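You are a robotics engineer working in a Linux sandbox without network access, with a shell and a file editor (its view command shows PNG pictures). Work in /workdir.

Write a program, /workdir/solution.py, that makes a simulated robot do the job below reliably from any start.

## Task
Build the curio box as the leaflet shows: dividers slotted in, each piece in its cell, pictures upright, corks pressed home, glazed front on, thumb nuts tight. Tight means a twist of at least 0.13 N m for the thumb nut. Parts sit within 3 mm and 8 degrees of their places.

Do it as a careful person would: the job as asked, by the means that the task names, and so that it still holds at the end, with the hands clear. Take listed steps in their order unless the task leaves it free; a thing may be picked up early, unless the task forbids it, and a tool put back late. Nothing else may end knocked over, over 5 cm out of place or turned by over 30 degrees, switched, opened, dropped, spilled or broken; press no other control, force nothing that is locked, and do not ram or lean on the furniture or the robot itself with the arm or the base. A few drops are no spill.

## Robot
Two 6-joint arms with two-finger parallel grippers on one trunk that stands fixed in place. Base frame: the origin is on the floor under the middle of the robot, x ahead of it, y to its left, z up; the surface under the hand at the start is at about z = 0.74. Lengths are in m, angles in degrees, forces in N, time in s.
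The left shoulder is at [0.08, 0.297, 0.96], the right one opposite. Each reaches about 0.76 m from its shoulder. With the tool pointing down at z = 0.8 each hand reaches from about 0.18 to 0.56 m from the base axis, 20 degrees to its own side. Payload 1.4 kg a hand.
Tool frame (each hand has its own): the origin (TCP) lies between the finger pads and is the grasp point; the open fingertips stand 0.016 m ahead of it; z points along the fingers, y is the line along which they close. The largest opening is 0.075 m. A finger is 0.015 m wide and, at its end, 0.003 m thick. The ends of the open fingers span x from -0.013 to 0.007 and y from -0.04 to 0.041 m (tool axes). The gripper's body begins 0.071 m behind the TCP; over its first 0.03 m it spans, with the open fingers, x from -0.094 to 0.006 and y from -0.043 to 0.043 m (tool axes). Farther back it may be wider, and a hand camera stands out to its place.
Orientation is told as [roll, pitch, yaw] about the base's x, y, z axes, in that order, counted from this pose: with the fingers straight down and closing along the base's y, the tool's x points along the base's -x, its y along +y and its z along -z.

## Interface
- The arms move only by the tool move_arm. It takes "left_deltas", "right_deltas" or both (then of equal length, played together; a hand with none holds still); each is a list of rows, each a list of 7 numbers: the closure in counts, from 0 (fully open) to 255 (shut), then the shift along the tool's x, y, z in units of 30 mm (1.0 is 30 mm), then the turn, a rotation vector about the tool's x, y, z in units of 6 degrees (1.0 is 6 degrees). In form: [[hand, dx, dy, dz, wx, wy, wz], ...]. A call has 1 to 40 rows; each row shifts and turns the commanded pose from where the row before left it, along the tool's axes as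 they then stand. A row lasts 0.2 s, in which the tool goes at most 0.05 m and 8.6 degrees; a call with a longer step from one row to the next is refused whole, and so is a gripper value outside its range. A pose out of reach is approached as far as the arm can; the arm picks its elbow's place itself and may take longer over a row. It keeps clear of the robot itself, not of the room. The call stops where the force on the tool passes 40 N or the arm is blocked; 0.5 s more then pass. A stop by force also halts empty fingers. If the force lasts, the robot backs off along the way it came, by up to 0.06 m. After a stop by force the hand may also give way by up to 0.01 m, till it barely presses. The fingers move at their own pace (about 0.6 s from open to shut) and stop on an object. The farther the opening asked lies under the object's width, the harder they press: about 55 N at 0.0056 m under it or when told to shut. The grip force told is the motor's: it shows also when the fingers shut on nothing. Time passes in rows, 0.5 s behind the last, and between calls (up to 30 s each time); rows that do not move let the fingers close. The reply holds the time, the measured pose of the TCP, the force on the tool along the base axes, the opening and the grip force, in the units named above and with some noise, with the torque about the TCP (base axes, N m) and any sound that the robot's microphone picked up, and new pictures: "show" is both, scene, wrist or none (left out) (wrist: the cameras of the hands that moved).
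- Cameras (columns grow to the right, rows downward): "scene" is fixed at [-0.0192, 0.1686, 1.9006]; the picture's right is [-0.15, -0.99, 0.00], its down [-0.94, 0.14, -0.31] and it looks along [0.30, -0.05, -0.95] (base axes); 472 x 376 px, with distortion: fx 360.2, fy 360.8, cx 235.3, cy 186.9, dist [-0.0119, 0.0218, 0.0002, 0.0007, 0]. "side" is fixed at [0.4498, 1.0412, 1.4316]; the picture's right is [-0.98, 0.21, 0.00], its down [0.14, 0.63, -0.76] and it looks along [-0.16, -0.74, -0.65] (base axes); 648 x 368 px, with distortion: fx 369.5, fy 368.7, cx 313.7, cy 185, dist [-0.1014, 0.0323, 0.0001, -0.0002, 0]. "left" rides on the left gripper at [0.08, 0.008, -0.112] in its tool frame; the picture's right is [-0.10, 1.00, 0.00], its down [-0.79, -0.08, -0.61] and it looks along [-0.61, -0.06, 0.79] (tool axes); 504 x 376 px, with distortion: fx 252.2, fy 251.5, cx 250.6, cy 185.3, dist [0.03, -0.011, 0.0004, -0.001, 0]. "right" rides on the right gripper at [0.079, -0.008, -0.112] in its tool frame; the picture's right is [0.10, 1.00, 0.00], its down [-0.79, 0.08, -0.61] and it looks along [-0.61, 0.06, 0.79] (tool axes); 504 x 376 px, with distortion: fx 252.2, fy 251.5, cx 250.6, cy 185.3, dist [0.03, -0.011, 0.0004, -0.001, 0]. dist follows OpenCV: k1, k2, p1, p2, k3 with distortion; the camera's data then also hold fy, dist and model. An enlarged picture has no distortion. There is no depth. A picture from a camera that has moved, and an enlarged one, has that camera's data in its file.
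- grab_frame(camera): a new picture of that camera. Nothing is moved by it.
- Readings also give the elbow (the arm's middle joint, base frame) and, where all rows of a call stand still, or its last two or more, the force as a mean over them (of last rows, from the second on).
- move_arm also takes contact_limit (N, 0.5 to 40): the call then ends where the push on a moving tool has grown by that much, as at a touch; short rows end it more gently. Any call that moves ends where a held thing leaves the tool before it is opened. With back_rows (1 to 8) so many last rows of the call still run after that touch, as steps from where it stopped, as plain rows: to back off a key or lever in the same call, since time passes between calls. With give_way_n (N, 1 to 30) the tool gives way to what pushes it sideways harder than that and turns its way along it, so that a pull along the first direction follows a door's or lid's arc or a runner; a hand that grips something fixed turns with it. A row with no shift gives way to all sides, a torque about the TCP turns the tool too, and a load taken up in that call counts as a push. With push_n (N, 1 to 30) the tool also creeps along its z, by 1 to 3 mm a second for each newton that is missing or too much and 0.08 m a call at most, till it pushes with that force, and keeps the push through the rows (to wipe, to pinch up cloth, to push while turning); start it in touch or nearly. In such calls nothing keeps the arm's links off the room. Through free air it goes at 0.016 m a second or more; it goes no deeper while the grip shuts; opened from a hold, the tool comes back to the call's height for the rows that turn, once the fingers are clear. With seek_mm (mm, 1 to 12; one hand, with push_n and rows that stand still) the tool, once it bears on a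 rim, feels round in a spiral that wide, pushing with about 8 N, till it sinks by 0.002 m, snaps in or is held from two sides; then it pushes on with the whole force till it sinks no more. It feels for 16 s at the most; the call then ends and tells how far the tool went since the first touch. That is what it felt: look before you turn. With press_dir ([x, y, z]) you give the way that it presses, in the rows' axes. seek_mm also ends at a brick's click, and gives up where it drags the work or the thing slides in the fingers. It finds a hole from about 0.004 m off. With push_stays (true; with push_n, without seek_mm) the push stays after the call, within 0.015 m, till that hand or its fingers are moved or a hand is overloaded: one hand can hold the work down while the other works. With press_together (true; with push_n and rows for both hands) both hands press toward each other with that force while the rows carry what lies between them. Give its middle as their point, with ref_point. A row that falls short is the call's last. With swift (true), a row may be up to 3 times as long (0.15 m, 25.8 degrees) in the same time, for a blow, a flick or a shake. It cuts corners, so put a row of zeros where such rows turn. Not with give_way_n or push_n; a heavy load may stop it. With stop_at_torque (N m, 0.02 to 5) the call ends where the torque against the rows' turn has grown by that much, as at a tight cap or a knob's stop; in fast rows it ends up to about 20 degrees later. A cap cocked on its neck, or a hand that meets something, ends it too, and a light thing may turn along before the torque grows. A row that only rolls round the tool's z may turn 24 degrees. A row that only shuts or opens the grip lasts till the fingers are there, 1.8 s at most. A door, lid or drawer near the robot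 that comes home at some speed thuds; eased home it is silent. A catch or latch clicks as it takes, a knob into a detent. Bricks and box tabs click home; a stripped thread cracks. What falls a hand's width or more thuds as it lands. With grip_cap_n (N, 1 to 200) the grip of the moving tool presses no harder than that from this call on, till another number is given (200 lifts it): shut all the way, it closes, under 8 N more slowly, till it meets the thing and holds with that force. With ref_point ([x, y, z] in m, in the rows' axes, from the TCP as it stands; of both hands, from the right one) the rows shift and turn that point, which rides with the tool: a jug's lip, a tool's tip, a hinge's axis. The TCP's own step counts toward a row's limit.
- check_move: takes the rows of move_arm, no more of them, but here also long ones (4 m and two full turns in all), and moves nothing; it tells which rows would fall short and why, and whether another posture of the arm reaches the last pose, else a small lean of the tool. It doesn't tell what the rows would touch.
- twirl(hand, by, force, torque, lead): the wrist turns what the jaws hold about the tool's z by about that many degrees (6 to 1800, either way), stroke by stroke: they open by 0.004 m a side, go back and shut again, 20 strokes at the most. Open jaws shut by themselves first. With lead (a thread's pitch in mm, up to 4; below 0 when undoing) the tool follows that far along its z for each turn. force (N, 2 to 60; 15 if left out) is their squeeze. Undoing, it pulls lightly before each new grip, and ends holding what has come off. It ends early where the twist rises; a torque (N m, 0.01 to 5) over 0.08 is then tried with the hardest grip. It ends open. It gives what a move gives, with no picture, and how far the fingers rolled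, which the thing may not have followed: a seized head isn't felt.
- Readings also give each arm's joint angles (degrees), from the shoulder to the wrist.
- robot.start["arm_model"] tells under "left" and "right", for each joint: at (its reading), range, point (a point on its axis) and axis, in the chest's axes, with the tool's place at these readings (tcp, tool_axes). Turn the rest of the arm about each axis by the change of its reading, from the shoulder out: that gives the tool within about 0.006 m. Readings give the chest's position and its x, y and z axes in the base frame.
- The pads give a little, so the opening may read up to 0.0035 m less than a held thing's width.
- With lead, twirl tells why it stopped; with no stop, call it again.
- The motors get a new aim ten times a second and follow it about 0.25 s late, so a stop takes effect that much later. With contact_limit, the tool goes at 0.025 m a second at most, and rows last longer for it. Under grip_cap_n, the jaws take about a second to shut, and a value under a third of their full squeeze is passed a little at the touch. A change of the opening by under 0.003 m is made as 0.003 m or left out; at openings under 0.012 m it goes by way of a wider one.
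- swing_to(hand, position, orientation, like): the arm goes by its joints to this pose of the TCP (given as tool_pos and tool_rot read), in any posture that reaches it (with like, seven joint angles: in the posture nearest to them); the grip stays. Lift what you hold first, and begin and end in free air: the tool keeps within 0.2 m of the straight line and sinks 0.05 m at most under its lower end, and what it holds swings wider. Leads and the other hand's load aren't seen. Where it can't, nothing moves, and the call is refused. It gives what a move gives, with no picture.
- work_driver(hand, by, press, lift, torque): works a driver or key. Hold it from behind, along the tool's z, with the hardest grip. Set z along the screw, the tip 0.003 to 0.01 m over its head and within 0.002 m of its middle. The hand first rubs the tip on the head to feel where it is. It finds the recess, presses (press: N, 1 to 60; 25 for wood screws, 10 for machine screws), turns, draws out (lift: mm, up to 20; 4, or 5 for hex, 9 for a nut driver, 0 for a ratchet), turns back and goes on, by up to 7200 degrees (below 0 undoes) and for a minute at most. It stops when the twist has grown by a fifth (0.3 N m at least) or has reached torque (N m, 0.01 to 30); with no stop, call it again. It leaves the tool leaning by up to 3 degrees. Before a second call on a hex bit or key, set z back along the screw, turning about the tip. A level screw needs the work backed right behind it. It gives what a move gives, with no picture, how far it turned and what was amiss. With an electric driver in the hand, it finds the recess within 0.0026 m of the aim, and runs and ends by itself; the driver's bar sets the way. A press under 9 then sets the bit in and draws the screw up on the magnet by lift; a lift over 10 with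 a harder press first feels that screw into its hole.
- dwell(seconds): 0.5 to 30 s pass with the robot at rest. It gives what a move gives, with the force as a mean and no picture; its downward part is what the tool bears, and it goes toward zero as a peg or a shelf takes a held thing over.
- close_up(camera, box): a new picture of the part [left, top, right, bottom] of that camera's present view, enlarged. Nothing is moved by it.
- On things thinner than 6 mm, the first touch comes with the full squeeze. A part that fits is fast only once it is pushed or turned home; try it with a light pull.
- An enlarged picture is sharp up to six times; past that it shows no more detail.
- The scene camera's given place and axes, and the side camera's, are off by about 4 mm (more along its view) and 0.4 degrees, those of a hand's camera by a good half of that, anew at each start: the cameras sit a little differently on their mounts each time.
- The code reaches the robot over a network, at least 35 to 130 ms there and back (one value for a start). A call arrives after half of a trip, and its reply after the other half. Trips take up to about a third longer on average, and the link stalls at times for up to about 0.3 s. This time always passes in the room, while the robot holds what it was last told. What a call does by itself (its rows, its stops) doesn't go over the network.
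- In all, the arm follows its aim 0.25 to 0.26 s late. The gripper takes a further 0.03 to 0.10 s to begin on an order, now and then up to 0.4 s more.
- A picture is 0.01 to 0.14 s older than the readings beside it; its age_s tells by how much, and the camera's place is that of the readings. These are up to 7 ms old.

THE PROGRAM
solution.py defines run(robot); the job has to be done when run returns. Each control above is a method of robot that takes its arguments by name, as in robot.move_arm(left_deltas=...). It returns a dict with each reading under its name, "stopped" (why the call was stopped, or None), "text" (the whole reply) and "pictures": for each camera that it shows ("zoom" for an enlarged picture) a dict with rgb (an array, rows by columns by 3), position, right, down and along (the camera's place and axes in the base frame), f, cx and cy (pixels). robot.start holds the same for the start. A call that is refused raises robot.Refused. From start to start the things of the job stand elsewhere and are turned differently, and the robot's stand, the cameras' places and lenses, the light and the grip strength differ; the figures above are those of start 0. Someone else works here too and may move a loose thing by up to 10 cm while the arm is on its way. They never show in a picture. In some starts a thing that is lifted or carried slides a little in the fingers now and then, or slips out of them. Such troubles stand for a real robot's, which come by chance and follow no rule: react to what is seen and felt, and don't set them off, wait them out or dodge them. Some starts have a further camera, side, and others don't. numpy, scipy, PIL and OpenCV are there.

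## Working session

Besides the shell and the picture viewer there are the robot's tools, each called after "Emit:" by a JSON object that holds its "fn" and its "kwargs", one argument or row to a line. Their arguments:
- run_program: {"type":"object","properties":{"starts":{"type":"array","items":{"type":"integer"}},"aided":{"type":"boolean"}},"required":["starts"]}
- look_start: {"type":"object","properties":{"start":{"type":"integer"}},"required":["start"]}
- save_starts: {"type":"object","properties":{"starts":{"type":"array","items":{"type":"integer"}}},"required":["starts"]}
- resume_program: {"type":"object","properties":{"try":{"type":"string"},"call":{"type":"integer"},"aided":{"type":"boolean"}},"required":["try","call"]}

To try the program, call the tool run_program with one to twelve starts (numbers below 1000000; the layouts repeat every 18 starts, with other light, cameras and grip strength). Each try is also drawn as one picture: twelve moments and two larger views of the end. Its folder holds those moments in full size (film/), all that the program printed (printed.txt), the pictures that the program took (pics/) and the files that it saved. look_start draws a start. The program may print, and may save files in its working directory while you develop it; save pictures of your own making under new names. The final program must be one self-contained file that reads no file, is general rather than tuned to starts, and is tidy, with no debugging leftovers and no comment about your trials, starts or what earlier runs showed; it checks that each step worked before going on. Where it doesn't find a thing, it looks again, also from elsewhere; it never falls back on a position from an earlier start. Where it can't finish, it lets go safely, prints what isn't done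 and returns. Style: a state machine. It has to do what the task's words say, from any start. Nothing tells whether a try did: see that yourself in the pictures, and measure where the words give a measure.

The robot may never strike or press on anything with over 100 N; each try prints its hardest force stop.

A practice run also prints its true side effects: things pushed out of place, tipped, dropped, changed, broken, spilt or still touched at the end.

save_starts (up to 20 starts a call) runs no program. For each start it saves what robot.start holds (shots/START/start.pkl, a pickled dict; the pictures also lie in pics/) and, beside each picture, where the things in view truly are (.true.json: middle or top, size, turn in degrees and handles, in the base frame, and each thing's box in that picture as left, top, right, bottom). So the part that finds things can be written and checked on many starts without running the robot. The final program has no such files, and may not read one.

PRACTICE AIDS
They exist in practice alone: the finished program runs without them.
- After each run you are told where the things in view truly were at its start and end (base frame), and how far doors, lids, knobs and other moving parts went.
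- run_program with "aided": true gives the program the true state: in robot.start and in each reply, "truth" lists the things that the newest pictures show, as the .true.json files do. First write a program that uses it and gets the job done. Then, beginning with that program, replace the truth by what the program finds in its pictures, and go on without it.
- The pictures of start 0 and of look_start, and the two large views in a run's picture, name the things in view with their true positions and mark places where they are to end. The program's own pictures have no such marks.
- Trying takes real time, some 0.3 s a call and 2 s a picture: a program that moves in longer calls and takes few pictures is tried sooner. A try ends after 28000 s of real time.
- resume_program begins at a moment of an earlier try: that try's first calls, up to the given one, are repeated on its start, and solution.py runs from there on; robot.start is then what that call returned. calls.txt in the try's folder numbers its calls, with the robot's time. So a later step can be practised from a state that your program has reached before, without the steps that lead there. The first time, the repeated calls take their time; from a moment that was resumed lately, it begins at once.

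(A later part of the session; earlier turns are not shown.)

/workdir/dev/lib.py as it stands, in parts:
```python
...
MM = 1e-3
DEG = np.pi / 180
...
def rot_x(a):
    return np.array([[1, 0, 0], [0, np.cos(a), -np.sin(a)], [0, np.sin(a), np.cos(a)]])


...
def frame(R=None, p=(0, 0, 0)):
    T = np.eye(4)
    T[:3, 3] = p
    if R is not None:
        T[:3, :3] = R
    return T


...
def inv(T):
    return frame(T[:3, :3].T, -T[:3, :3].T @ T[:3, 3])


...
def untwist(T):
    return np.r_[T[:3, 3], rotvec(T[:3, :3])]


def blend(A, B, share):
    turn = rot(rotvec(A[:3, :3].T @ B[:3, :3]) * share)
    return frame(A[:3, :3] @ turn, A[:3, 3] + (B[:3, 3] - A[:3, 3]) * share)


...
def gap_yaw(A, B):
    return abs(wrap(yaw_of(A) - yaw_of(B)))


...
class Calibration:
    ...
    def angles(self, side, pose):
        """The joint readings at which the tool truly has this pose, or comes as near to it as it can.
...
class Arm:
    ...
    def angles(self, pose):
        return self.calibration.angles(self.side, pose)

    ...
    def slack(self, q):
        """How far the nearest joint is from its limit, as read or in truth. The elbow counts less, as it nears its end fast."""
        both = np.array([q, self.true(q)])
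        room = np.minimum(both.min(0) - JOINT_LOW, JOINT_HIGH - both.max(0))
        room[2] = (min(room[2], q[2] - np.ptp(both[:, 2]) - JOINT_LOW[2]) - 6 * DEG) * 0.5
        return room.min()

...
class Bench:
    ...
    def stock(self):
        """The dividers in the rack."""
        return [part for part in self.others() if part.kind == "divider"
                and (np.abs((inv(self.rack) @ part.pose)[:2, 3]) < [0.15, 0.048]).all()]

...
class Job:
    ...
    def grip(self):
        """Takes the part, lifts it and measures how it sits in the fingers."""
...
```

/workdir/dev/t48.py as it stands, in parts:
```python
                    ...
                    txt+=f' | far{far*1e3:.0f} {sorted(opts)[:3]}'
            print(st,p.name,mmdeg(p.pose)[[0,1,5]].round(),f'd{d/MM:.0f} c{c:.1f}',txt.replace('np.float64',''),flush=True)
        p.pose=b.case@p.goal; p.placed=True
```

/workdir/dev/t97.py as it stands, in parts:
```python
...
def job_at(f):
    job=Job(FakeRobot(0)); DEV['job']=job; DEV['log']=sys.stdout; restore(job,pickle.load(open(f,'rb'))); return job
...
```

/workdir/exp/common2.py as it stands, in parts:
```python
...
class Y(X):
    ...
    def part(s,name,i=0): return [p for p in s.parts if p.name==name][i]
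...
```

```bash
cd /workdir && sed -n 1,313p src/pb_job.py
```

```text
# ---------------------------------------------------------------------------------------------
# The job

PARKED = {side: np.array([sign * 80, 5, 94, 72, 0, 0]) * DEG for side, sign in zip(SIDES, (1, -1))}


def calibration_views(arm, case, terrain, count):
    """Joint readings, as different as can be, at which the hand's camera shows the case."""
    views = []
    for yaw, lean, bank, distance, x in itertools.product((0, -35, 35, -70, 70), (20, 0, 40), (0, -20, 20),
                                                          (0.22, 0.19, 0.26), (0, -0.06, 0.06)):
        axes = pointing(bearing(arm.side, case[:3, 3]) + yaw * DEG, lean * DEG, bank * DEG)
        pose = looking_at(arm, apply(case, [x, 0, 0.02]), axes, distance)
        q = arm.angles(pose)
        if arm.slack(q) > 4 * DEG and terrain.clearance(body_points(arm, q) - UP * 0.03, 12):
            views.append(q)
    chosen = views[:1]
    while len(chosen) < min(count, len(views)):
        chosen.append(max(views, key=lambda q: norm((chosen - q) * [3, 2, 1.5, 1, 1, 0.6]).min()))
    return chosen


def learn_from_view(arm, known):
    """Takes the case and the fingers in the hand's picture into the calibration, which has had `known` such views."""
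    calibration, picture, best = arm.calibration, arm.picture(), None
    for state in calibration.variants(arm.side)[:None if known < 3 else 1]:
        start = picture.pose @ inv(calibration.camera(arm.side, arm.q, state)) @ calibration.case(state)
        fit = Fit([picture], start, CASE, [TABLE, arm.hand()], [0.02] * 3 + [0.1] * 3, axes=arm.pose,
                  reach=56 if known < 2 else 30, rounds=(8, 6, 4, 3, 2, 2))
        best = fit if best is None or fit.score > best.score else best
        if best.score > 0.75:
            break
    note("  view", known, best.score, best.count, inv(arm.pose) @ best.pose @ inv(calibration.case()) @ arm.pose)  #D
    keep("view", picture, best, [TABLE, arm.hand()], best.score < 0.65)  #D
    if best.score < 0.65 or not calibration.update(arm.side, arm.q, best, calibration.case, [0.5 * MM] * 3 + [0.1 * DEG] * 3):
        return False
    picture.pose, ends, roots = arm.camera, finger_models(75, FINGER), finger_models(75)
    fit = Fit([picture], arm.pose, ends[:6] + ends[8:14], [TABLE, (arm.pose, roots[6:8] + roots[14:] + [PALM])],
              [0.004] * 3 + [0.002] * 3, reach=0 if known else 12)
    note("  fingers", fit.score, inv(arm.pose) @ fit.pose)  #D
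    if fit.score > 0.6:
        calibration.update(arm.side, arm.q, fit, lambda state: calibration.tool(arm.side, arm.q, state),
                           [0.3 * MM] * 3 + [5 * DEG] * 3)
    return True


class Job:
    """The state machine. Each state does one step, checks it, and returns the next state.

    `part` is the part in work, `route` its way, and `held` its pose in the tool's frame while it is in the jaws.
    """
    TRIES = 20

    def __init__(self, robot):
        self.robot, self.bench, self.calibration = robot, Bench(robot), Calibration()
        self.arms = [Arm(robot, side, self.calibration) for side in SIDES]
        self.part, self.route, self.held, self.origin, self.calibrated = self.bench.parts[0], None, None, None, False

    def run(self):
        state = self.survey
        state = resumed(self, state)  #D
        while state:
            try:
                entered(self, state)  #D
                state = state()
            except Exception as trouble:
                if not isinstance(trouble, (Trouble, self.robot.Refused)): crashed(self)  #D
                print(f"{self.part.name}: {trouble}")
                note("TROUBLE", self.part.name, str(trouble))  #D
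                self.part.failed += [self.route] * (state in (self.approach, self.drag, self.grip, self.put_down, self.insert))
                state = self.retry(self.recover) if state != self.finish else None
        undone = [part.name for part in self.bench.parts if not part.done]
        print("Not done: " + ", ".join(undone) if undone else "The curio box is built.")

    def retry(self, state, count=1):
        """Counts a try at the part in work, and leads on to this state while tries are left."""
        self.part.tries += count
        return state if self.part.tries <= self.TRIES else self.finish

    def other(self, arm):
        return self.arms[arm is self.arms[0]]

    def swing(self, arm, q):
        terrain = self.bench.terrain()
        waypoints = plan_swing(arm, q, terrain, self.other(arm))
        if waypoints is None:
            arm.line(way_out(arm, terrain), step=10 * MM)
            waypoints = plan_swing(arm, q, terrain, self.other(arm))
        if waypoints is None:
            raise Trouble(f"the {arm.side} arm has no free way")
        arm.swing(*waypoints, pause=2)

    def go(self, arm, pose):
        self.swing(arm, arm.angles(pose))

    def park(self, *arms):
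        for arm in sorted(arms, key=lambda arm: -arm.pose[2, 3]):
            if np.abs(arm.q - PARKED[arm.side]).max() > 8 * DEG:
                self.swing(arm, PARKED[arm.side])
            if not arm.in_step or norm((arm.command - arm.reading)[:3, 3]) > 0.012:
                arm.get_in_step()

    def look_again(self, arms, points):
        """Brings a hand's camera to another view of these points, a new one with each try. Returns its arm, if there is one."""
        options = viewpoints(arms, points[::1 + len(points) // 12], self.bench.terrain(self.part))[:12]
        if not options:
            return None
        arm, pose = options[5 * self.part.tries % len(options)]
        self.park(self.other(arm))
        arm.jaws(0.075)
        self.go(arm, pose)
        return arm

    def hover(self):
        route = self.route
        self.park(self.other(route.arm))
        route.arm.jaws(0 if route.deed == "drag" else self.part.opening(route.touch), grip_cap_n=200)
        self.go(route.arm, raised(self.part.pose @ route.touch, 0.07 if route.deed == "drag" else HOVER))

    def take_hold(self):
        """Comes down on the part and shuts the jaws on it."""
        part, route, arm = self.part, self.route, self.route.arm
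        self.origin = part.pose @ route.touch
        arm.settle(raised(self.origin, 0.027), 1.5 * MM, 3 * MM)
        arm.nudge(self.origin, pause=1)
        arm.settle(self.origin, 1.2 * MM)
        note("  at grip", inv(self.origin) @ arm.pose, arm.force)  #D
        arm.jaws(0, grip_cap_n=40 if part.small else 200)
        note("  shut", arm.width / MM, arm.reply[arm.side + "_finger_force"], inv(self.origin) @ arm.pose, arm.force)  #D
        if not self.holds() or arm.width > part.width(route.grip) + 3 * MM:
            raise Trouble("the jaws haven't shut on it")

    def holds(self):
        return self.route.arm.width > max(self.part.width(self.route.grip) - 5 * MM, MM)

    def let_go(self, pose, opening=16 * MM):
        """Opens the jaws on a part that stands at this pose, and draws the hand up."""
        arm = self.route.arm
        arm.swing(inverse(arm.side, blend(arm.command, arm.reading, 0.7)))
        arm.jaws(max(arm.width + RELEASE + MM, opening))
        self.part.pose, self.held, arm.load = pose, None, NO_LOAD
        clear = raised(arm.pose, 0.06)
        try:
            arm.line(clear)
        except Trouble:  # a finger that still touches the part as the hand sets off stops the move
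            arm.get_in_step()
            arm.line(clear)

    def follow_case(self, before):
        """Keeps the route's end in the case, which stood at `before`."""
        if self.bench.in_case(self.bench.case @ inv(before) @ self.route.end):
            self.route = self.route._replace(end=self.bench.case @ inv(before) @ self.route.end)

    def inspect(self, goal, arm=None):
        """Makes sure that the part has this pose in the case. Looks from where this arm is, and from other sides if need be."""
        part, poses = self.part, []
        for _ in range(4):
            arm = arm or self.look_again(self.arms, apply(goal, part.top))
            pose = arm and self.bench.in_place(arm, part, goal)
            note("  true", true_of(part.name, part.pose))  #D
            if pose is not None and part.miss(pose, goal) < 3.5 * MM:
                return
            poses += [pose] * (pose is not None)
            part.tries, arm = part.tries + 1, None
            if len(poses) == 2:
                break
        part.pose, part.placed = poses[-1] if poses else None, False
        raise Trouble("it isn't in its place")

    # The states

    def survey(self):
        self.park(*self.arms)
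        self.bench.survey(self.arms)
        if not self.calibrated:
            return self.calibrate
        return self.search if self.bench.missing() else self.choose

    def calibrate(self):
        bench = self.bench
        self.calibration.expect_case(bench.case)
        for arm in self.arms:
            self.park(self.other(arm))
            known = 0
            for q in calibration_views(arm, bench.case, bench.terrain(), 12):
                if known < 7:
                    self.swing(arm, q)
                    arm.swing(pause=6 if known < 2 else 0)
                    known += learn_from_view(arm, known)
            if known < 4:
                raise Trouble(f"the {arm.side} camera doesn't show the case")
        note("calibrated", inv(bench.case) @ self.calibration.case(), self.calibration.state[:20] / MM, self.calibration.state[20:40] / MM)  #D
        bench.move_all(self.calibration.case() @ inv(bench.case))
        self.calibrated = True
        return self.search if bench.missing() else self.choose

    def search(self):
        """Looks with the hands' cameras for the parts that the scene camera doesn't show: on the mat, and in the seats
        into which one may have slipped."""
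        bench = self.bench
        for points in bench.hiding_places():
            wanted = [part for part in bench.missing() if part.small]
            if not wanted:
                break
            arm = self.look_again(self.arms, points)
            if arm:
                picture = arm.picture()
                area = points[:, :2].mean(0) + np.array([[-0.15], [0.15]])
                view = Overview([picture], area, [PLATE, arm.hand(), (bench.leaflet, EASEL)])
                view.keep_to(bench.mat)
                view.hide(bench.covers(), 3)
                note("  search", points.mean(0) / MM, len(points))  #D
                keep("search", picture)  #D
                bench.assign(view, wanted)
        for part in bench.missing():
            for seat in bench.seats(part) if part.failed or part.kind == "divider" else ():
                arm = part.pose is None and self.look_again(self.arms, apply(seat, part.top))
                if arm:
                    part.pose = seat
                    if not bench.locate(arm, part):
                        part.pose = None
        if bench.missing():
            bench.checked = [(pose, name) for pose, name in bench.checked if name]
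        return self.choose

    def choose(self):
        """Takes up the next part of the leaflet, and of several like pieces the one that is easiest to get."""
        bench = self.bench
        waiting = [part for part in bench.parts if not part.done]
        if not waiting:
            return self.finish
        part = waiting[0]
        if part.name == "short divider":
            part = max((twin for twin in waiting if twin.name == part.name), key=lambda twin: gap_xy(bench.case @ twin.goal, bench.rack))
        self.part = part
        if part.placed:
            return self.press if part.kind == "cork" else self.screw
        pieces = [twin for twin in waiting if twin.name == part.name and twin.pose is not None]
        if not pieces or bench.disturbed():
            return self.retry(self.survey, 1 if pieces else 4)
        for piece in pieces if part.small else ():
            if part.miss(piece.pose, bench.case @ part.goal) < 2.5 * MM:
                part.pose, piece.pose = piece.pose, part.pose
                return self.retry(self.check)
        stages, routes = bench.stages(part), {}
        for piece in pieces:
            router = Router(self.arms, part, bench.case @ part.goal, bench.terrain(piece))
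            route = router.best(piece.pose, stages)
            if route is None and part.small and not any(routes.values()):
                route = plan_drag(self.arms, part, piece.pose, router)
            note("  route", piece.pose[:2, 3] / MM, route and (route.cost, route.deed, route.arm.side, np.arccos(-route.grip[2, 2]) / DEG, route.grip[0, 3] / MM, np.arcsin(route.touch[2, 1]) / DEG, route.end[:2, 3] / MM))  #D
            routes[piece] = route
        stock, handle = [piece for piece in pieces if piece in bench.stock()], None
        if stock and (astray(bench.rack, bench.home) or not all(routes.values())):
            handle = min(bench.stock(), key=lambda piece: piece.pose[0, 3] + abs((inv(bench.rack) @ piece.pose)[0, 3]))
            if not any(route for piece, route in routes.items() if piece is not handle):
                shift = plan_shift(self.arms, bench, handle, [piece for piece in stock if piece is not handle] or stock)
                note("  shift", shift and (shift.cost, inv(bench.home) @ shift.end @ inv(handle.pose) @ bench.rack, np.arcsin(shift.touch[2, 1]) / DEG))  #D
                if shift:
                    self.part, self.route = handle, shift
                    return self.approach
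        options = [(route.cost - 20 * bench.in_case(piece.pose) + 50 * (route.deed == "drag" or piece is handle), route, piece)
                   for piece, route in routes.items() if route]
        if not options:
            print(f"{part.name}: it is out of reach")
            return self.retry(self.survey, 3)
        _, self.route, piece = min(options, key=lambda option: option[0])
        part.pose, piece.pose = piece.pose, part.pose
        return self.approach

    def approach(self):
        """Brings the hand over the part and measures it, from a second side if need be."""
        bench, part, route, arm, expected = self.bench, self.part, self.route, self.route.arm, self.part.pose
        self.hover()
        found = bench.locate(arm, part)
        away = found is None and self.look_again([arm], apply(expected, part.top))
        if away:
            found = bench.locate(arm, part)
        if found is None:
            if part.small:
                bench.checked.append((expected, None))
                part.pose = None
            return self.retry(self.survey)
        if found is not part or gap_yaw(part.pose, expected) > 12 * DEG or arm.slack(arm.angles(part.pose @ route.touch)) < DEG:
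            return self.retry(self.choose)
        if away:
            self.hover()
        return {"drag": self.drag, "shift": self.shift}.get(route.deed, self.grip)

    def drag(self):
        """Draws a far part nearer, with a light touch on its far edge."""
        part, arm = self.part, self.route.arm
        start, way = part.pose @ self.route.touch, (self.route.end - part.pose)[:3, 3] * [1, 1, 0]

        def pressing(share, force):
            return arm.leaning(arm.angles(shifted(start, way * share)), FINGERTIP, -UP * force)

        note("  true", true_at(part.name, part.pose, self.robot))  #D
        arm.line(raised(start, 0.02))
        arm.settle(raised(start, 0.008), MM, 2 * MM)
        note("  at drag", inv(start) @ arm.pose, arm.force)  #D
        arm.swing(*(pressing(0, force) for force in np.linspace(0, 3, 5)), pause=2)
        note("  touch", (arm.pose[:3, 3] - start[:3, 3]) / MM, arm.force, true_at(part.name, part.pose, self.robot))  #D
        before = arm.pose
        arm.swing(*(pressing(share, 3) for share in np.linspace(0, 1, 13)[1:]), pause=1)
        note("  pulled", (arm.pose[:3, 3] - start[:3, 3]) / MM, arm.force, true_at(part.name, part.pose, self.robot))  #D
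        part.pose = levelled(shifted(part.pose, arm.pose[:3, 3] - before[:3, 3]))
        arm.line(raised(arm.pose, 0.01), raised(arm.pose, 0.06), step=15 * MM)
        note("  dragged", true_at(part.name, part.pose, self.robot))  #D
        return self.retry(self.choose)
```

```bash
cd /workdir && cat src/p4*.py; grep -v -e kept -e "head pan" runs/065_start2056/log.txt | tail -30; grep -v -e kept -e "head pan" runs/065_start2061/log.txt | tail -30
```

```text
# ---------------------------------------------------------------------------------------------
# Calibration and arm motion

NO_LOAD = np.zeros((0, 3))


class Calibration:
    """A Kalman filter for what the readings get wrong, and for the place of the case.

    Per arm it holds the joints' offsets and sag, a drift of the TCP that the joints take up, the tilt of the base and
    the camera's seat. The drift about cancels the offsets in the middle of the arm's range.
    """
    PART = {"left": slice(0, 20), "right": slice(20, 40)}
    MIDDLE = np.array([0, 32, 99, 49, 0, 0]) * DEG

    def __init__(self):
        mean = np.r_[np.zeros(6), np.array([0.03, 0.03, 0.4]) * DEG, np.zeros(11)]
        spread = np.r_[np.array([0.8, 0.6, 0.6, 4, 1.8, 3.5, 0.02, 0.05, 0.2]) * DEG, np.full(3, 4 * MM),
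                       np.full(2, 0.7 * DEG), np.full(3, 2.2 * MM), np.full(3, 0.2 * DEG)]
        motion, torques = leverage("left", self.MIDDLE)
        ties = np.eye(20)
        ties[9:12, :9] = -np.c_[motion[:3], motion[:3, 1:4] * torques]
        self.state = np.r_[ties @ mean, ties @ mean, 0, 0, 0]
        self.covariance = self.doubt = block_diag(*[ties * spread**2 @ ties.T] * 2, np.diag([6 * MM, 6 * MM, 0.5 * DEG]) ** 2)
        self.pivots = {side: frame(None, forward(side, self.MIDDLE)[0][:3, 3]) for side in SIDES}
        self.mounts = {}

    def own(self, side, state=None):
        return (self.state if state is None else state)[self.PART[side]]

    def base(self, side, state=None):
        return self.pivots[side] @ frame(rot([*self.own(side, state)[12:14], 0])) @ inv(self.pivots[side])

    def error(self, side, q, state=None):
        """What the joints' true angles differ by from these readings."""
        own, (motion, torques) = self.own(side, state), leverage(side, q)
        error = own[:6] + np.linalg.solve(motion.T @ motion + 1e-4 * np.eye(6), own[9:12] @ motion[:3])
        error[1:4] += own[6:9] * torques
        return error

    def tool(self, side, q, state=None):
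        return self.base(side, state) @ forward(side, q + self.error(side, q, state))[0]

    def camera(self, side, q, state=None):
        return self.tool(side, q, state) @ self.mounts[side] @ twist(self.own(side, state)[14:])

    def case(self, state=None):
        return on_table(*(self.state if state is None else state)[40:])

    def angles(self, side, pose):
        """The joint readings at which the tool truly has this pose, or comes as near to it as it can.

        The elbow's error grows as the inverse of its bend, so each round solves for the bend directly.
        """
        true = inverse(side, inv(self.base(side)) @ pose)
        true[2] = max(true[2], STRAIGHT)
        q = true + FOLDING * max(50 * DEG - true[2], 0)
        for _ in range(4):
            error = self.error(side, q)
            product = error[2] * (q[2] - STRAIGHT)
            bend = max(true[2] - STRAIGHT, 4 * DEG, 2 * np.sqrt(max(product, 0)))
            q = true - error
            q += FOLDING * (STRAIGHT + (bend + np.sqrt(abs(bend**2 - 4 * product))) / 2 - q[2])
        return q

    def expect_case(self, pose):
        """Starts anew, doubting all, from the scene camera's word on where the case is."""
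        self.state, self.covariance = np.r_[self.state[:40], pose[:2, 3], yaw_of(pose)], self.doubt

    def variants(self, side):
        """The state, and what it may as well be with the two least known joints of this arm farther off."""
        pitch, roll = (self.covariance[k] / np.sqrt(self.covariance[k, k]) for k in self.PART[side].start + np.array([3, 5]))
        return [self.state + a * pitch + b * roll for a in (0, -1, 1, -2, 2, -3, 3) for b in (0, -1.2, 1.2)]

    def update(self, side, q, fit, body, noise):
        """Takes in the fit of a body whose pose `body(state)` gives. Tells whether it was credible enough for that."""
        camera, axes, expected = self.camera(side, q), fit.axes, inv(body(self.state))

        def apparent(state):
            return untwist(inv(axes) @ camera @ inv(self.camera(side, q, state)) @ body(state) @ expected @ axes)

        seen = untwist(inv(axes) @ fit.pose @ expected @ axes)
        noise = np.linalg.inv(fit.information * 0.3 + 1e-3 * np.eye(6)) + np.diag(noise) ** 2
        used = np.r_[np.arange(40)[self.PART[side]], 40:43]
        state, H = self.state.copy(), np.zeros((6, 43))
        for _ in range(2):
            here = apparent(state)
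            H[:, used] = np.array([apparent(state + 1e-5 * step) - here for step in np.eye(43)[used]]).T / 1e-5
            spread = H @ self.covariance @ H.T + noise
            gain = self.covariance @ H.T @ np.linalg.inv(spread)
            miss = seen - here + H @ (state - self.state)
            state = self.state + gain @ miss
        note("    surprise", np.sqrt(miss @ np.linalg.solve(spread, miss) / 6))  #D
        if miss @ np.linalg.solve(spread, miss) > 6 * 4**2:
            return False
        self.state, self.covariance = state, self.covariance - gain @ spread @ gain.T
        return True


class Arm:
    """One arm, moved and read in true poses. `load` holds points of what it carries, in the tool frame."""
    PLAY = np.array([0.8, 0.6, 0.6, 0.5, 0.8, 0.8]) * DEG
    KEEP_OFF = np.array([2, 2, 5, 1.5, 2, 2]) * DEG
    STIFFNESS = np.array([80.0, 80, 80, 40, 10, 10])

    def __init__(self, robot, side, calibration):
        self.robot, self.side, self.calibration = robot, side, calibration
        self.closure, self.load, self.heard, self.in_step = 0.0, NO_LOAD, 0, True
        self.take(robot.start)
        self.command = self.reading
        calibration.mounts[side] = inv(self.reading) @ Picture(robot.start["pictures"][side]).pose

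    def take(self, reply):
        roll, pitch, yaw = np.array(reply[self.side + "_tool_rot"]) * DEG
        self.reading = frame(rot_z(yaw) @ rot_y(pitch) @ rot_x(roll) @ DOWN, reply[self.side + "_tool_pos"])
        self.q = inverse(self.side, self.reading)
        self.width = reply[self.side + "_width"]
        self.force = np.array(reply[self.side + "_ft_force"])
        self.torque = np.array(reply[self.side + "_wrist_torque"])
        self.reply = reply

    @property
    def pose(self):
        return self.calibration.tool(self.side, self.q)

    @property
    def camera(self):
        return self.calibration.camera(self.side, self.q)

    @property
    def aim(self):
        """The true pose that the command stands for."""
        return self.calibration.tool(self.side, inverse(self.side, self.command))

    def angles(self, pose):
        return self.calibration.angles(self.side, pose)

    def true(self, q):
        return q + self.calibration.error(self.side, q)

    def slack(self, q):
        """How far the nearest joint is from its limit, as read or in truth. The elbow counts less, as it nears its end fast."""
        both = np.array([q, self.true(q)])
        room = np.minimum(both.min(0) - JOINT_LOW, JOINT_HIGH - both.max(0))
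        room[2] = (min(room[2], q[2] - np.ptp(both[:, 2]) - JOINT_LOW[2]) - 6 * DEG) * 0.5
        return room.min()

    def paced(self, start, goal):
        """The poses, one a row, on the way between two joint readings. A nearly straight elbow moves slowly,
        and so does the arm where the readings' error changes fast."""
        shares = np.linspace(0, 1, 2 + int(np.abs(goal - start).max() / (4 * DEG)))
        path = start + (goal - start) * shares[:, None]
        ways = np.array([untwist(inv(a) @ b) for a, b in itertools.pairwise(forward(self.side, q)[0] for q in path)])
        elbow = np.abs(np.diff(path[:, 2])) / (np.interp(path[1:, 2] / DEG, (45, 85), (2.5, 6)) * DEG)
        drift = np.abs(np.diff([self.true(q) - q for q in path], axis=0)).max(1) / DEG
        rows = np.r_[0, np.cumsum(np.max([norm(ways[:, :3]) / 0.045, norm(ways[:, 3:]) / (7.8 * DEG), elbow, drift], axis=0) + 1e-6)]
        return [forward(self.side, start + (goal - start) * share)[0]
                for share in np.interp(np.linspace(0, rows[-1], int(rows[-1]) + 2)[1:], rows, shares)]

    def swing(self, *waypoints, pause=0, **options):
        """Goes by the joints through these joint readings, each kept inside the limits."""
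        steps = []
        for q in waypoints:
            for pose in self.paced(inverse(self.side, self.command), np.clip(q, JOINT_LOW + self.KEEP_OFF, JOINT_HIGH - self.KEEP_OFF)):
                steps.append(untwist(inv(self.command) @ pose))
                self.command = pose
        rows = [[float(v) for v in (self.closure, *step[:3] / 0.03, *step[3:] / (6 * DEG))]
                for step in steps + [np.zeros(6)] * pause]
        for first in range(0, len(rows), 40):
            self.take(self.robot.move_arm(**{self.side + "_deltas": rows[first:first + 40]}, **options))
            self.heard += self.reply["text"].count("heard: snap")
            if self.reply["stopped"] or "out of reach" in self.reply["text"]:
                self.command, self.in_step = self.reading, False
                raise Trouble(f"the {self.side} arm stopped: {self.reply['stopped'] or 'it fell short'}")

    def send(self, poses, **options):
        self.swing(*map(self.angles, poses), **options)

    def get_in_step(self):
        """After a stop or hard work the robot's commanded pose is only roughly known; an absolute move sets it anew."""
        roll, pitch, yaw = Rotation.from_matrix(self.command[:3, :3] @ DOWN).as_euler("xyz", degrees=True)
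        self.in_step = False
        with contextlib.suppress(self.robot.Refused):
            self.take(self.robot.swing_to(hand=self.side, position=self.command[:3, 3].tolist(), orientation=[roll, pitch, yaw],
                                          like=list(self.reply[self.side + "_joint angles"])))
            self.in_step = True
        note("  in step", self.in_step, inv(self.command) @ self.reading)  #D

    def line(self, *targets, step=40 * MM, turn=7 * DEG, **options):
        """Goes straight through these true poses."""
        poses, last = [], self.aim
        for target in targets:
            way = untwist(inv(last) @ target)
            count = int(max(norm(way[:3]) / step, norm(way[3:]) / turn)) + 1
            poses += [blend(last, target, (k + 1) / count) for k in range(count)]
            last = target
        self.send(poses, **options)

    def nudge(self, target, gain=1.0, **options):
        """Moves the command by what the tool lacks of this true pose."""
        way = untwist(inv(self.pose) @ target) * gain
        count = int(max(norm(way[:3]) / 0.01, norm(way[3:]) / (4 * DEG))) + 1
        lead = inverse(self.side, self.command) - self.q
        self.swing(*(self.angles(self.pose @ twist(way * (k + 1) / count)) + lead for k in range(count)), **options)

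    def settle(self, target, across=0.8 * MM, height=1.5 * MM, tries=5):
        for _ in range(tries):
            if gap_xy(self.pose, target) < across and abs(self.pose[2, 3] - target[2, 3]) < height:
                break
            self.nudge(target, 0.8)

    def come_down(self, target, bias):
        """Backs off and comes down to the pose, with the joints' play taken up the same way each time."""
        high, middle, low = (self.angles(raised(target, height)) + bias for height in (0.01, 0.004, 0))
        way = np.sign(low - high)
        way[[0, 4, 5]] = 1
        back = high - way * self.PLAY
        self.swing(self.angles(raised(self.aim, 0.008)), back, back, high, high, middle, low)

    def sink(self, depth, rows=3):
        self.send([raised(self.aim, -depth * (k + 1) / rows) for k in range(rows)])

    def wiggle(self, radius, turns=2):
        """Circles about the command, wider where the arm is softer."""
        ring = [[radius * np.cos(a), (radius + 1.5 * MM) * np.sin(a), 0] for a in np.arange(6 * turns) * np.pi / 3]
        self.send([shifted(self.aim, rot_z(self.q[0]) @ offset) for offset in ring] + [self.aim])

    def leaning(self, q, point, force):
        """The joint command that makes a point of the tool, held up at these joint readings, bear with this force."""
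        lever = forward(self.side, self.true(q))[0][:3, :3] @ point
        return q + np.r_[force, np.cross(lever, force)] @ leverage(self.side, self.true(q))[0] / self.STIFFNESS

    def jaws(self, width, **options):
        self.closure = float(np.clip(255 * (1 - width / 0.075), 0, 255))
        self.swing(pause=1, **options)

    def hand(self, tool=None, margin=1.5):
        """The hand as a body that hides things."""
        return self.pose if tool is None else tool, finger_models(round(self.width / MM), UNKNOWN, margin) + [PALM]

    def picture(self):
        picture = Picture(self.robot.grab_frame(camera=self.side)["pictures"][self.side])
        picture.pose = self.camera
        return picture


def enlarged(robot, camera, whole, low, high):
    """A part of a camera's view, with its pose carried over from the whole picture."""
    picture = Picture(robot.close_up(camera=camera, box=[int(round(v)) for v in (*low, *high)])["pictures"]["zoom"])
    picture.pose = whole.pose @ inv(whole.told) @ picture.told
    return picture


def close_up(robot, camera, whole, points):
    """An enlarged picture that holds these points."""
    pixels = np.clip(whole.pixels(points), 0, whole.size)
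    half = whole.size / 2 * np.clip((np.ptp(pixels, axis=0) / whole.size).max(), 1 / 6, 1)
    middle = np.clip((pixels.min(0) + pixels.max(0)) / 2, half, whole.size - half)
    return enlarged(robot, camera, whole, middle - half, middle + half)
    surprise 1.08
  fingers 0.76 [-0.5 -0.2 0.4 | -0.0 -0.0 0.0]
    surprise 0.36
  view 6 0.84 511 [0.1 0.7 -0.3 | 0.1 -0.2 -0.0]
    surprise 0.55
  fingers 0.59 [-0.4 -0.2 0.3 | -0.0 -0.0 0.0]
calibrated [0.2 -14.3 0.0 | 0.0 0.0 0.3] [10.7 -4.0 5.5 68.1 -11.2 -6.7 0.4 0.7 7.9 15.8 -4.4 -0.7 1.9 -6.8 -0.4 -0.0 -0.7 -2.0 0.0 0.5] [-6.8 -10.5 4.2 95.0 -20.2 -7.9 0.3 0.6 6.5 24.5 -0.8 -2.9 -1.4 1.4 0.7 -2.4 3.9 2.8 0.2 0.5]
== choose long divider call 51 t 93 cpu 8 mem 255
  route [712.8 -167.0] None
  shift (12.21 [11.3 -29.7 0.0 | 0.0 0.0 -44.0] -21.00)
== approach short divider call 52 t 93 cpu 12 mem 255
  rack (0.77) 306 [4.2 1.2 0.0 | 0.0 -0.0 0.2] home [4.2 1.2 0.0 | 0.0 -0.0 0.2]
  hover 0.98 81 [-0.0 -0.3 0.2 | 0.0 -0.0 0.0]
== shift short divider call 55 t 102 cpu 12 mem 255
  at grip [-0.2 -0.1 -0.3 | 0.2 -0.3 -0.1] [-0.2 0.5 0.7]
  shut 2.20 50.90 [-0.9 6.9 -2.8 | -2.1 -0.2 0.8] [-0.4 -0.5 2.5]
  rack truth (([707.0 -173.0 35.0] 15) ([664.0 -98.0 29.0] 16) ([684.0 -257.0 29.0] 16) ([640.0 -182.0 23.0] 18))
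  shifted [0.2 -2.3 -1.0 | 0.6 0.1 -0.1] [-4.7 -2.8 2.4] 2.40 (([674.0 -206.0 39.0] 19) ([694.0 -121.0 31.0] 20) ([601.0 -252.0 31.0] 19) ([620.0 -167.0 24.0] 21))
  rack (0.77) 324 [-0.4 4.0 0.0 | 0.0 -0.0 1.3] home [15.7 -25.6 0.0 | 0.0 -0.0 -42.9]
  rack truth (([680.0 -210.0 22.0] 0) ([699.0 -125.0 22.0] 0) ([605.0 -255.0 22.0] 0) ([625.0 -170.0 22.0] 0))
== choose short divider call 71 t 117 cpu 12 mem 255
  route [683.4 -209.9] (6.25 insert right 48.00 40.42 0.00 [520.7 136.4])
== approach long divider call 72 t 117 cpu 12 mem 255
  rack (0.53 0.60) 426 [-2.7 -4.2 -0.0 | 0.0 -0.0 -0.1] home [10.8 -26.9 -0.0 | 0.0 -0.0 -43.0]
  hover 0.96 134 [-0.1 1.4 0.1 | -0.0 -0.0 0.2]
== grip long divider call 75 t 121 cpu 13 mem 255
  at grip [0.6 -0.9 -0.2 | 0.1 -0.1 0.2] [-5.3 0.8 0.4]
  shut 2.00 51.10 [0.2 0.2 1.3 | -0.0 -0.0 0.2] [-2.7 0.3 -0.3]
  rack (0.73) 216 [-0.6 -0.3 -0.0 | -0.0 -0.0 -0.3] home [10.2 -26.7 -0.0 | -0.0 -0.0 -43.3]
== insert long divider call 84 t 130 cpu 13 mem 255
    surprise 1.09
  fingers 0.72 [0.1 0.2 -0.2 | -0.0 -0.0 0.0]
    surprise 0.15
  view 6 0.88 552 [0.7 -1.4 0.5 | 0.1 0.1 0.1]
    surprise 0.73
  fingers 0.56 [0.1 0.3 0.1 | -0.0 -0.0 0.0]
calibrated [-3.9 0.3 0.0 | 0.0 0.0 -0.0] [-8.8 -3.9 1.7 -18.6 -28.9 -17.1 0.5 0.5 5.8 -4.3 -3.3 2.9 2.6 -6.0 0.1 -0.2 1.2 0.3 -2.2 -1.4] [1.0 2.3 8.9 14.5 3.6 -19.4 0.6 0.8 5.4 6.4 -1.8 5.4 -8.0 -15.3 -0.2 -1.1 -1.9 1.3 1.5 -1.5]
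== choose long divider call 46 t 90 cpu 8 mem 237
  route [666.9 -319.2] None
  shift (6.54 [0.0 0.0 0.0 | 0.0 0.0 -44.0] -7.00)
== approach short divider call 47 t 90 cpu 12 mem 237
  rack (0.87) 283 [2.8 1.4 0.0 | 0.0 -0.0 -0.0] home [2.8 1.4 0.0 | 0.0 -0.0 -0.0]
  hover 1.00 47 [-0.0 -0.3 0.0 | 0.0 -0.0 -0.1]
== shift short divider call 50 t 101 cpu 13 mem 237
  at grip [0.6 0.8 1.1 | -0.1 -0.1 0.0] [4.4 -0.3 -0.2]
  shut 2.10 51.90 [0.3 1.5 1.5 | -0.4 -0.2 0.1] [1.2 -0.5 1.3]
  rack truth (([670.0 -317.0 22.0] 0) ([626.0 -243.0 22.0] 0) ([647.0 -401.0 22.0] 0) ([601.0 -327.0 23.0] 6))
  shifted [-1.8 -2.2 -2.6 | 0.6 -0.2 -0.3] [-2.5 -0.2 2.2] 2.10 (([665.0 -339.0 22.0] 0) ([682.0 -255.0 22.0] 0) ([592.0 -386.0 22.0] 0) ([608.0 -299.0 26.0] 7))
  rack (0.77) 313 [0.2 -0.7 -0.0 | -0.0 -0.0 1.1] home [0.5 2.6 -0.0 | -0.0 -0.0 -42.5]
  rack truth (([665.0 -339.0 22.0] 0) ([682.0 -255.0 22.0] 0) ([592.0 -386.0 22.0] 0) ([609.0 -301.0 22.0] 0))
== choose short divider call 69 t 119 cpu 13 mem 237
  route [663.9 -343.4] (7.62 insert right 48.00 40.42 -4.00 [479.3 38.0])
== approach long divider call 70 t 119 cpu 13 mem 237
  rack (0.71) 428 [-1.5 -1.1 0.1 | -0.0 -0.0 0.1] home [-1.3 2.9 0.1 | -0.0 0.0 -42.4]
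  hover 0.92 130 [0.1 0.2 0.1 | -0.0 -0.0 -0.1]
== grip long divider call 73 t 123 cpu 13 mem 237
  at grip [0.6 0.1 1.1 | 0.1 0.1 -0.1] [2.9 -1.7 1.0]
  shut 2.10 52.20 [1.0 0.6 1.0 | 0.0 -0.0 0.1] [2.6 -0.9 -0.4]
  rack (0.65) 247 [1.1 0.4 -0.0 | 0.0 0.0 -0.4] home [-0.3 2.4 -0.0 | 0.0 0.0 -42.9]
== insert long divider call 82 t 131 cpu 13 mem 237
```

```bash
cd /workdir && cat dev/t97.py | head -40; ls runs/06*/ck/*_shift.pkl runs/05[5-9]*/ck/*_shift.pkl 2>/dev/null; grep -h -A4 "== shift" runs/06[0-3]*/log.txt | grep -e shifted | head -40; grep -n "def blend" -A8 src/p1*.py; grep -n "def untwist" -A6 src/p1*.py;  grep -n "RACK\b" src/p3*.py; grep -n "DIVIDER" src/p3*.py; nproc
```

```text
from tools import *
def job_at(f):
    job=Job(FakeRobot(0)); DEV['job']=job; DEV['log']=sys.stdout; restore(job,pickle.load(open(f,'rb'))); return job
def cals(n=24):
    return [pickle.load(open(sorted(glob.glob(r+'/ck/*_choose.pkl'))[0],'rb'))['cal'] for r in sorted(glob.glob('/workdir/runs/05[01]_start*'))][:n]
if __name__=='__main__':
    job=job_at('/workdir/runs/051_start58/ck/1030_approach.pkl'); b=job.bench; part=job.part; arm=job.arms[1]; T=b.terrain(part); E=Terrain([])
    print(part.pose[:2,3]/MM, b.rack[:2,3]/MM, yaw_of(b.rack)/DEG, b.leaflet[:2,3]/MM)
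    ahead=bearing('right',part.pose[:3,3])
    def reach(lean,roll,terrain,z=.026):
        axes=pointing(ahead,lean*DEG)@rot_z(roll*DEG)
        for r in np.arange(.79,.68,-.001):
            tip=np.r_[(SHOULDER['right']+toward(ahead)*r)[:2],TABLE_Z+z]; tool=frame(axes,tip-axes@[0,0,.016])
            q=inverse('right',tool)
            if (q>JOINT_LOW).all() and (terrain is None or (arm.slack(arm.angles(tool))>3*DEG and (terrain==1 or strain(arm,tool,0,terrain,.03)<np.inf))): return round(r/MM)
    for lean in (58,63,68,72,75): print(lean,[(roll,reach(lean,roll,None),reach(lean,roll,1),reach(lean,roll,T)) for roll in (-90,90,60,-60)])
    for c in cals(): job.calibration.__dict__.update(c); print([reach(l,90,1) for l in (63,68,72)],end=' ')
runs/058_start2007/ck/0283_shift.pkl
runs/059_start2017/ck/0154_shift.pkl
runs/059_start2019/ck/0055_shift.pkl
runs/059_start2020/ck/0050_shift.pkl
runs/059_start2020/ck/0276_shift.pkl
runs/059_start2020/ck/0364_shift.pkl
runs/059_start2021/ck/0060_shift.pkl
runs/059_start2023/ck/0053_shift.pkl
runs/059_start2023/ck/0269_shift.pkl
runs/059_start2025/ck/0050_shift.pkl
runs/059_start2025/ck/0280_shift.pkl
runs/059_start2025/ck/0305_shift.pkl
runs/060_start2028/ck/0055_shift.pkl
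runs/060_start2030/ck/0058_shift.pkl
runs/060_start2032/ck/0062_shift.pkl
runs/060_start2033/ck/0055_shift.pkl
runs/060_start2033/ck/0080_shift.pkl
runs/060_start2035/ck/0056_shift.pkl
runs/060_start2037/ck/0055_shift.pkl
runs/060_start2038/ck/0056_shift.pkl
runs/060_start2038/ck/0284_shift.pkl
runs/060_start2038/ck/0381_shift.pkl
runs/060_start2039/ck/0053_shift.pkl
runs/061_start2041/ck/0056_shift.pkl
runs/061_start2043/ck/0063_shift.pkl
runs/061_start2043/ck/0292_shift.pkl
runs/061_start2046/ck/0056_shift.pkl
runs/061_start2048/ck/0053_shift.pkl
runs/061_start2050/ck/0060_shift.pkl
runs/061_start2051/ck/0055_shift.pkl
runs/065_start2056/ck/0055_shift.pkl
runs/065_start2061/ck/0050_shift.pkl
  shifted [-0.9 -2.2 -1.4 | 0.4 -0.3 -0.7] [4.3 -0.6 1.8] 2.40 (([660.0 -234.0 22.0] 0) ([656.0 -148.0 22.0] 0) ([601.0 -298.0 22.0] 0) ([595.0 -210.0 23.0] 8))
  shifted [-0.3 -0.9 -2.6 | 0.3 -0.1 -0.3] [5.0 0.0 -0.3] 2.30 (([577.0 -294.0 22.0] 0) ([542.0 -214.0 22.0] 0) ([542.0 -373.0 22.0] 0) ([508.0 -294.0 25.0] 1))
  shifted [-1.4 1.9 -1.3 | -0.0 -0.2 2.5] [2.8 0.7 1.2] 2.20 (([622.0 -307.0 22.0] 0) ([561.0 -244.0 22.0] 0) ([619.0 -393.0 22.0] 0) ([556.0 -332.0 23.0] 8))
  shifted [-4.7 -4.1 -5.2 | 0.9 -0.6 -0.8] [-0.6 -2.7 6.2] 2.40 (([658.0 -200.0 22.0] 0) ([645.0 -115.0 22.0] 0) ([605.0 -270.0 22.0] 0) ([593.0 -183.0 22.0] 0))
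  shifted [0.0 0.9 -3.0 | -0.6 -0.2 -1.9] [3.2 -2.0 1.6] 2.40 (([658.0 -201.0 22.0] 0) ([647.0 -115.0 22.0] 0) ([604.0 -269.0 22.0] 0) ([593.0 -182.0 23.0] 0))
  shifted [2.0 -2.0 -0.9 | 0.5 0.6 0.4] [1.0 -2.1 1.1] 2.40 (([658.0 -338.0 29.0] 9) ([673.0 -252.0 26.0] 10) ([587.0 -387.0 26.0] 12) ([600.0 -301.0 24.0] 14))
  shifted [0.2 -0.6 -1.6 | 1.0 -0.2 1.9] [2.0 1.9 0.9] 2.10 (([648.0 -335.0 22.0] 0) ([587.0 -272.0 22.0] 0) ([644.0 -421.0 22.0] 0) ([584.0 -360.0 22.0] 0))
  shifted [1.8 -2.5 -1.9 | 0.6 0.6 -0.0] [2.0 -1.0 3.4] 2.40 (([697.0 -190.0 38.0] 19) ([704.0 -103.0 31.0] 19) ([630.0 -245.0 31.0] 19) ([637.0 -158.0 24.0] 21))
  shifted [-2.6 -2.3 -0.8 | 0.8 -0.4 -0.4] [-0.4 -0.5 1.3] 2.20 (([717.0 -108.0 22.0] 0) ([643.0 -152.0 23.0] 1))
  shifted [-1.8 -2.5 -2.4 | 0.4 -0.5 -0.3] [-7.3 0.1 1.5] 2.20 (([643.0 -162.0 25.0] 0))
  shifted [1.1 -0.9 -1.7 | -0.4 0.2 -1.9] [-7.2 -1.5 -1.4] 2.60 (([643.0 -271.0 22.0] 0) ([636.0 -185.0 22.0] 0) ([585.0 -336.0 22.0] 0) ([578.0 -249.0 23.0] 0))
  shifted [-3.9 -1.8 -1.5 | 0.4 -0.2 -0.1] [-1.6 -0.9 0.5] 2.20 (([651.0 -148.0 22.0] 0) ([639.0 -62.0 22.0] 0) ([597.0 -216.0 22.0] 0) ([585.0 -130.0 23.0] 1))
  shifted [-2.7 -4.9 -2.9 | 1.0 -0.5 0.2] [-2.3 0.0 3.9] 2.20 (([665.0 -340.0 22.0] 0) ([677.0 -256.0 22.0] 0) ([594.0 -391.0 22.0] 0) ([605.0 -304.0 27.0] 8))
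  shifted [-1.6 -0.9 -2.7 | 0.2 -0.4 -0.1] [-7.1 2.7 2.3] 2.50 (([604.0 -314.0 24.0] 0))
  shifted [-2.0 -1.7 -2.0 | -0.1 -0.2 -2.4] [7.8 0.6 0.0] 2.30 (([659.0 -232.0 22.0] 0) ([653.0 -147.0 22.0] 0) ([600.0 -297.0 22.0] 0) ([593.0 -209.0 24.0] 7))
  shifted [1.4 1.9 -2.0 | -0.5 0.4 -0.2] [-1.2 1.8 3.4] 2.30 (([621.0 -317.0 22.0] 0) ([558.0 -257.0 22.0] 0) ([621.0 -404.0 22.0] 0) ([557.0 -345.0 23.0] 8))
  shifted [-3.5 -2.3 -1.2 | 0.5 -0.6 -0.5] [-1.3 -0.5 2.7] 2.30 (([655.0 -205.0 22.0] 0) ([647.0 -120.0 22.0] 0) ([598.0 -271.0 22.0] 0) ([590.0 -184.0 23.0] 1))
94:def blend(A, B, share):
95-    turn = rot(rotvec(A[:3, :3].T @ B[:3, :3]) * share)
96-    return frame(A[:3, :3] @ turn, A[:3, 3] + (B[:3, 3] - A[:3, 3]) * share)
97-
98-
99-def yaw_of(T):
100-    return np.arctan2(T[1, 0] - T[0, 1], T[0, 0] + T[1, 1])
101-
102-
90:def untwist(T):
91-    return np.r_[T[:3, 3], rotvec(T[:3, :3])]
92-
93-
94-def blend(A, B, share):
95-    turn = rot(rotvec(A[:3, :3].T @ B[:3, :3]) * share)
96-    return frame(A[:3, :3] @ turn, A[:3, 3] + (B[:3, 3] - A[:3, 3]) * share)
93:RACK = [slab(305, 96, 0, 14, (190, 155, 115), (135, 115, 82), step=5 * MM)]
97:FULL_RACK = RACK + [slab(length, 3, 5, 40, like[0].top, like[0].side, middle)
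94:LONG_DIVIDER = divider_model(258, (-64, 0, 64), 1, (100, 160, 148), (55, 108, 100))
95:SHORT_DIVIDER = divider_model(130, (0,), 0, (240, 225, 192), (165, 147, 118))
98:                    for (length, middle), like in zip(RACK_SLOTS, [LONG_DIVIDER] + 3 * [SHORT_DIVIDER])]
2
```

```bash
cd /workdir && cat > dev/t120.py <<'E'
from t97 import *
for f in sorted(glob.glob('/workdir/runs/06[015]*/ck/*_shift.pkl')+glob.glob('/workdir/runs/059*/ck/*_shift.pkl')):
    try: job=job_at(f)
    except Exception as e: print(f,e); continue
    r=job.route; arm=r.arm; part=job.part
    bank=untwist(r.touch@inv(r.grip))[3]
    def sl(place,b): return round(arm.slack(arm.angles(place@frame(rot_x(b))@r.grip))/DEG,1)
    print(f[14:42], 'stock',len(job.bench.stock()),'bank',round(bank/DEG),'lean',round(np.arccos(-r.grip[2,2])/DEG),'x',round(r.grip[0,3]/MM),'turn',round(gap_yaw(part.pose,r.end)/DEG),
          'start',[sl(part.pose,bank*s) for s in (1,.67,.33,0)],'mid',[sl(blend(part.pose,r.end,.5),bank*s) for s in (1,.67,.33,0)],'end',[sl(r.end,bank*s) for s in (1,.67,.33,0)])
E
cd dev && python3 t120.py 2>&1 | sed 's/np.float64//g; s/[()]//g'
```

```text
059_start2017/ck/0154_shift. stock 4 bank 14 lean 20 x 4 turn 24 start [19.8, 12.1, -3.1, -3.1] mid [23.5, 17.6, 8.9, -3.1] end [25.7, 21.0, 14.9, 5.7]
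059_start2019/ck/0055_shift. stock 4 bank 0 lean 20 x -4 turn 24 start [10.2, 10.2, 10.2, 10.2] mid [12.7, 12.7, 12.7, 12.7] end [14.5, 14.5, 14.5, 14.5]
059_start2020/ck/0050_shift. stock 4 bank 21 lean 20 x 4 turn 36 start [19.6, 5.9, -1.1, -10.5] mid [21.3, 11.1, -1.1, -1.1] end [18.9, 10.4, -1.1, -1.1]
059_start2020/ck/0276_shift. stock 2 bank 0 lean 40 x 23 turn 9 start [15.6, 15.6, 15.6, 15.6] mid [19.1, 19.1, 19.1, 19.1] end [21.9, 21.9, 21.9, 21.9]
059_start2020/ck/0364_shift. stock 1 bank 0 lean 48 x 8 turn 19 start [24.9, 24.9, 24.9, 24.9] mid [20.2, 20.2, 20.2, 20.2] end [12.7, 12.7, 12.7, 12.7]
059_start2021/ck/0060_shift. stock 4 bank 0 lean 20 x 4 turn 24 start [11.9, 11.9, 11.9, 11.9] mid [15.1, 15.1, 15.1, 15.1] end [17.7, 17.7, 17.7, 17.7]
059_start2023/ck/0053_shift. stock 4 bank 0 lean 48 x 8 turn 20 start [9.1, 9.1, 9.1, 9.1] mid [20.4, 20.4, 20.4, 20.4] end [27.0, 27.0, 27.0, 27.0]
059_start2023/ck/0269_shift. stock 2 bank 0 lean 30 x 22 turn 3 start [12.8, 12.8, 12.8, 12.8] mid [15.8, 15.8, 15.8, 15.8] end [18.4, 18.4, 18.4, 18.4]
059_start2025/ck/0050_shift. stock 4 bank 7 lean 20 x -29 turn 44 start [11.9, 5.9, -1.1, -2.3] mid [12.7, 7.2, -1.1, -1.1] end [10.4, 5.0, -1.1, -1.1]
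059_start2025/ck/0280_shift. stock 1 bank 7 lean 30 x 5 turn 18 start [21.6, 18.9, 15.7, 11.9] mid [19.2, 15.9, 11.6, 5.9] end [15.8, 11.5, 5.0, -1.1]
059_start2025/ck/0305_shift. stock 1 bank 7 lean 30 x 5 turn 4 start [16.6, 12.6, 7.0, -1.1] mid [16.2, 12.1, 6.0, -1.1] end [15.8, 11.5, 4.9, -1.1]
060_start2028/ck/0055_shift. stock 4 bank 7 lean 20 x 4 turn 24 start [16.1, 11.7, 5.2, -1.1] mid [18.2, 14.5, 9.7, 1.9] end [19.3, 16.3, 12.5, 7.7]
060_start2030/ck/0058_shift. stock 4 bank 0 lean 10 x 2 turn 0 start [17.5, 17.5, 17.5, 17.5] mid [21.3, 21.3, 21.3, 21.3] end [24.5, 24.5, 24.5, 24.5]
060_start2032/ck/0062_shift. stock 4 bank 7 lean 20 x -4 turn 24 start [12.1, 6.4, -3.1, -3.1] mid [18.2, 14.6, 10.0, 3.2] end [22.4, 19.7, 16.5, 12.9]
060_start2033/ck/0055_shift. stock 4 bank 0 lean 30 x 5 turn 20 start [9.5, 9.5, 9.5, 9.5] mid [15.4, 15.4, 15.4, 15.4] end [19.6, 19.6, 19.6, 19.6]
060_start2033/ck/0080_shift. stock 4 bank 0 lean 30 x 5 turn 5 start [15.7, 15.7, 15.7, 15.7] mid [16.7, 16.7, 16.7, 16.7] end [17.6, 17.6, 17.6, 17.6]
060_start2035/ck/0056_shift. stock 4 bank 14 lean 20 x 4 turn 24 start [19.4, 11.6, -3.1, -3.1] mid [23.4, 17.4, 8.5, -3.1] end [25.7, 21.0, 14.8, 5.6]
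060_start2037/ck/0055_shift. stock 4 bank 0 lean 30 x 11 turn 24 start [9.9, 9.9, 9.9, 9.9] mid [14.7, 14.7, 14.7, 14.7] end [18.1, 18.1, 18.1, 18.1]
060_start2038/ck/0056_shift. stock 4 bank 21 lean 20 x 4 turn 36 start [19.8, 6.4, -1.1, -10.1] mid [21.4, 11.2, -1.1, -1.1] end [18.9, 10.4, -1.1, -1.1]
060_start2038/ck/0284_shift. stock 2 bank 0 lean 40 x 23 turn 8 start [16.6, 16.6, 16.6, 16.6] mid [19.5, 19.5, 19.5, 19.5] end [21.9, 21.9, 21.9, 21.9]
060_start2038/ck/0381_shift. stock 1 bank 0 lean 48 x 24 turn 19 start [26.6, 26.6, 26.6, 26.6] mid [20.8, 20.8, 20.8, 20.8] end [11.4, 11.4, 11.4, 11.4]
060_start2039/ck/0053_shift. stock 4 bank 0 lean 20 x 4 turn 24 start [11.5, 11.5, 11.5, 11.5] mid [14.6, 14.6, 14.6, 14.6] end [17.1, 17.1, 17.1, 17.1]
061_start2041/ck/0056_shift. stock 4 bank 0 lean 48 x 8 turn 16 start [9.0, 9.0, 9.0, 9.0] mid [19.7, 19.7, 19.7, 19.7] end [26.4, 26.4, 26.4, 26.4]
061_start2043/ck/0063_shift. stock 4 bank 7 lean 10 x 18 turn 40 start [11.8, 5.8, -1.1, -1.1] mid [14.9, 10.2, 2.4, -1.1] end [15.7, 12.0, 6.9, -1.1]
061_start2043/ck/0292_shift. stock 1 bank 0 lean 40 x 7 turn 14 start [21.4, 21.4, 21.4, 21.4] mid [16.3, 16.3, 16.3, 16.3] end [8.8, 8.8, 8.8, 8.8]
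061_start2046/ck/0056_shift. stock 4 bank 7 lean 20 x 4 turn 24 start [16.6, 12.4, 6.4, -1.1] mid [18.8, 15.2, 10.7, 4.0] end [20.0, 17.0, 13.5, 9.0]
061_start2048/ck/0053_shift. stock 4 bank 0 lean 10 x 2 turn 0 start [17.5, 17.5, 17.5, 17.5] mid [21.3, 21.3, 21.3, 21.3] end [24.6, 24.6, 24.6, 24.6]
061_start2050/ck/0060_shift. stock 4 bank 7 lean 20 x -4 turn 23 start [11.8, 6.0, -3.1, -3.1] mid [17.6, 13.9, 9.1, 1.7] end [21.5, 18.7, 15.5, 11.7]
061_start2051/ck/0055_shift. stock 4 bank 0 lean 40 x 7 turn 20 start [10.3, 10.3, 10.3, 10.3] mid [18.8, 18.8, 18.8, 18.8] end [24.5, 24.5, 24.5, 24.5]
065_start2056/ck/0055_shift. stock 4 bank 21 lean 20 x 4 turn 44 start [19.2, 4.9, -1.1, -10.7] mid [23.6, 15.0, -1.1, -1.1] end [22.6, 16.9, 7.7, -1.1]
065_start2061/ck/0050_shift. stock 4 bank 7 lean 10 x 18 turn 44 start [11.8, 5.9, -1.1, -1.1] mid [14.0, 9.0, -1.1, -1.1] end [13.3, 9.2, 2.3, -1.1]
```

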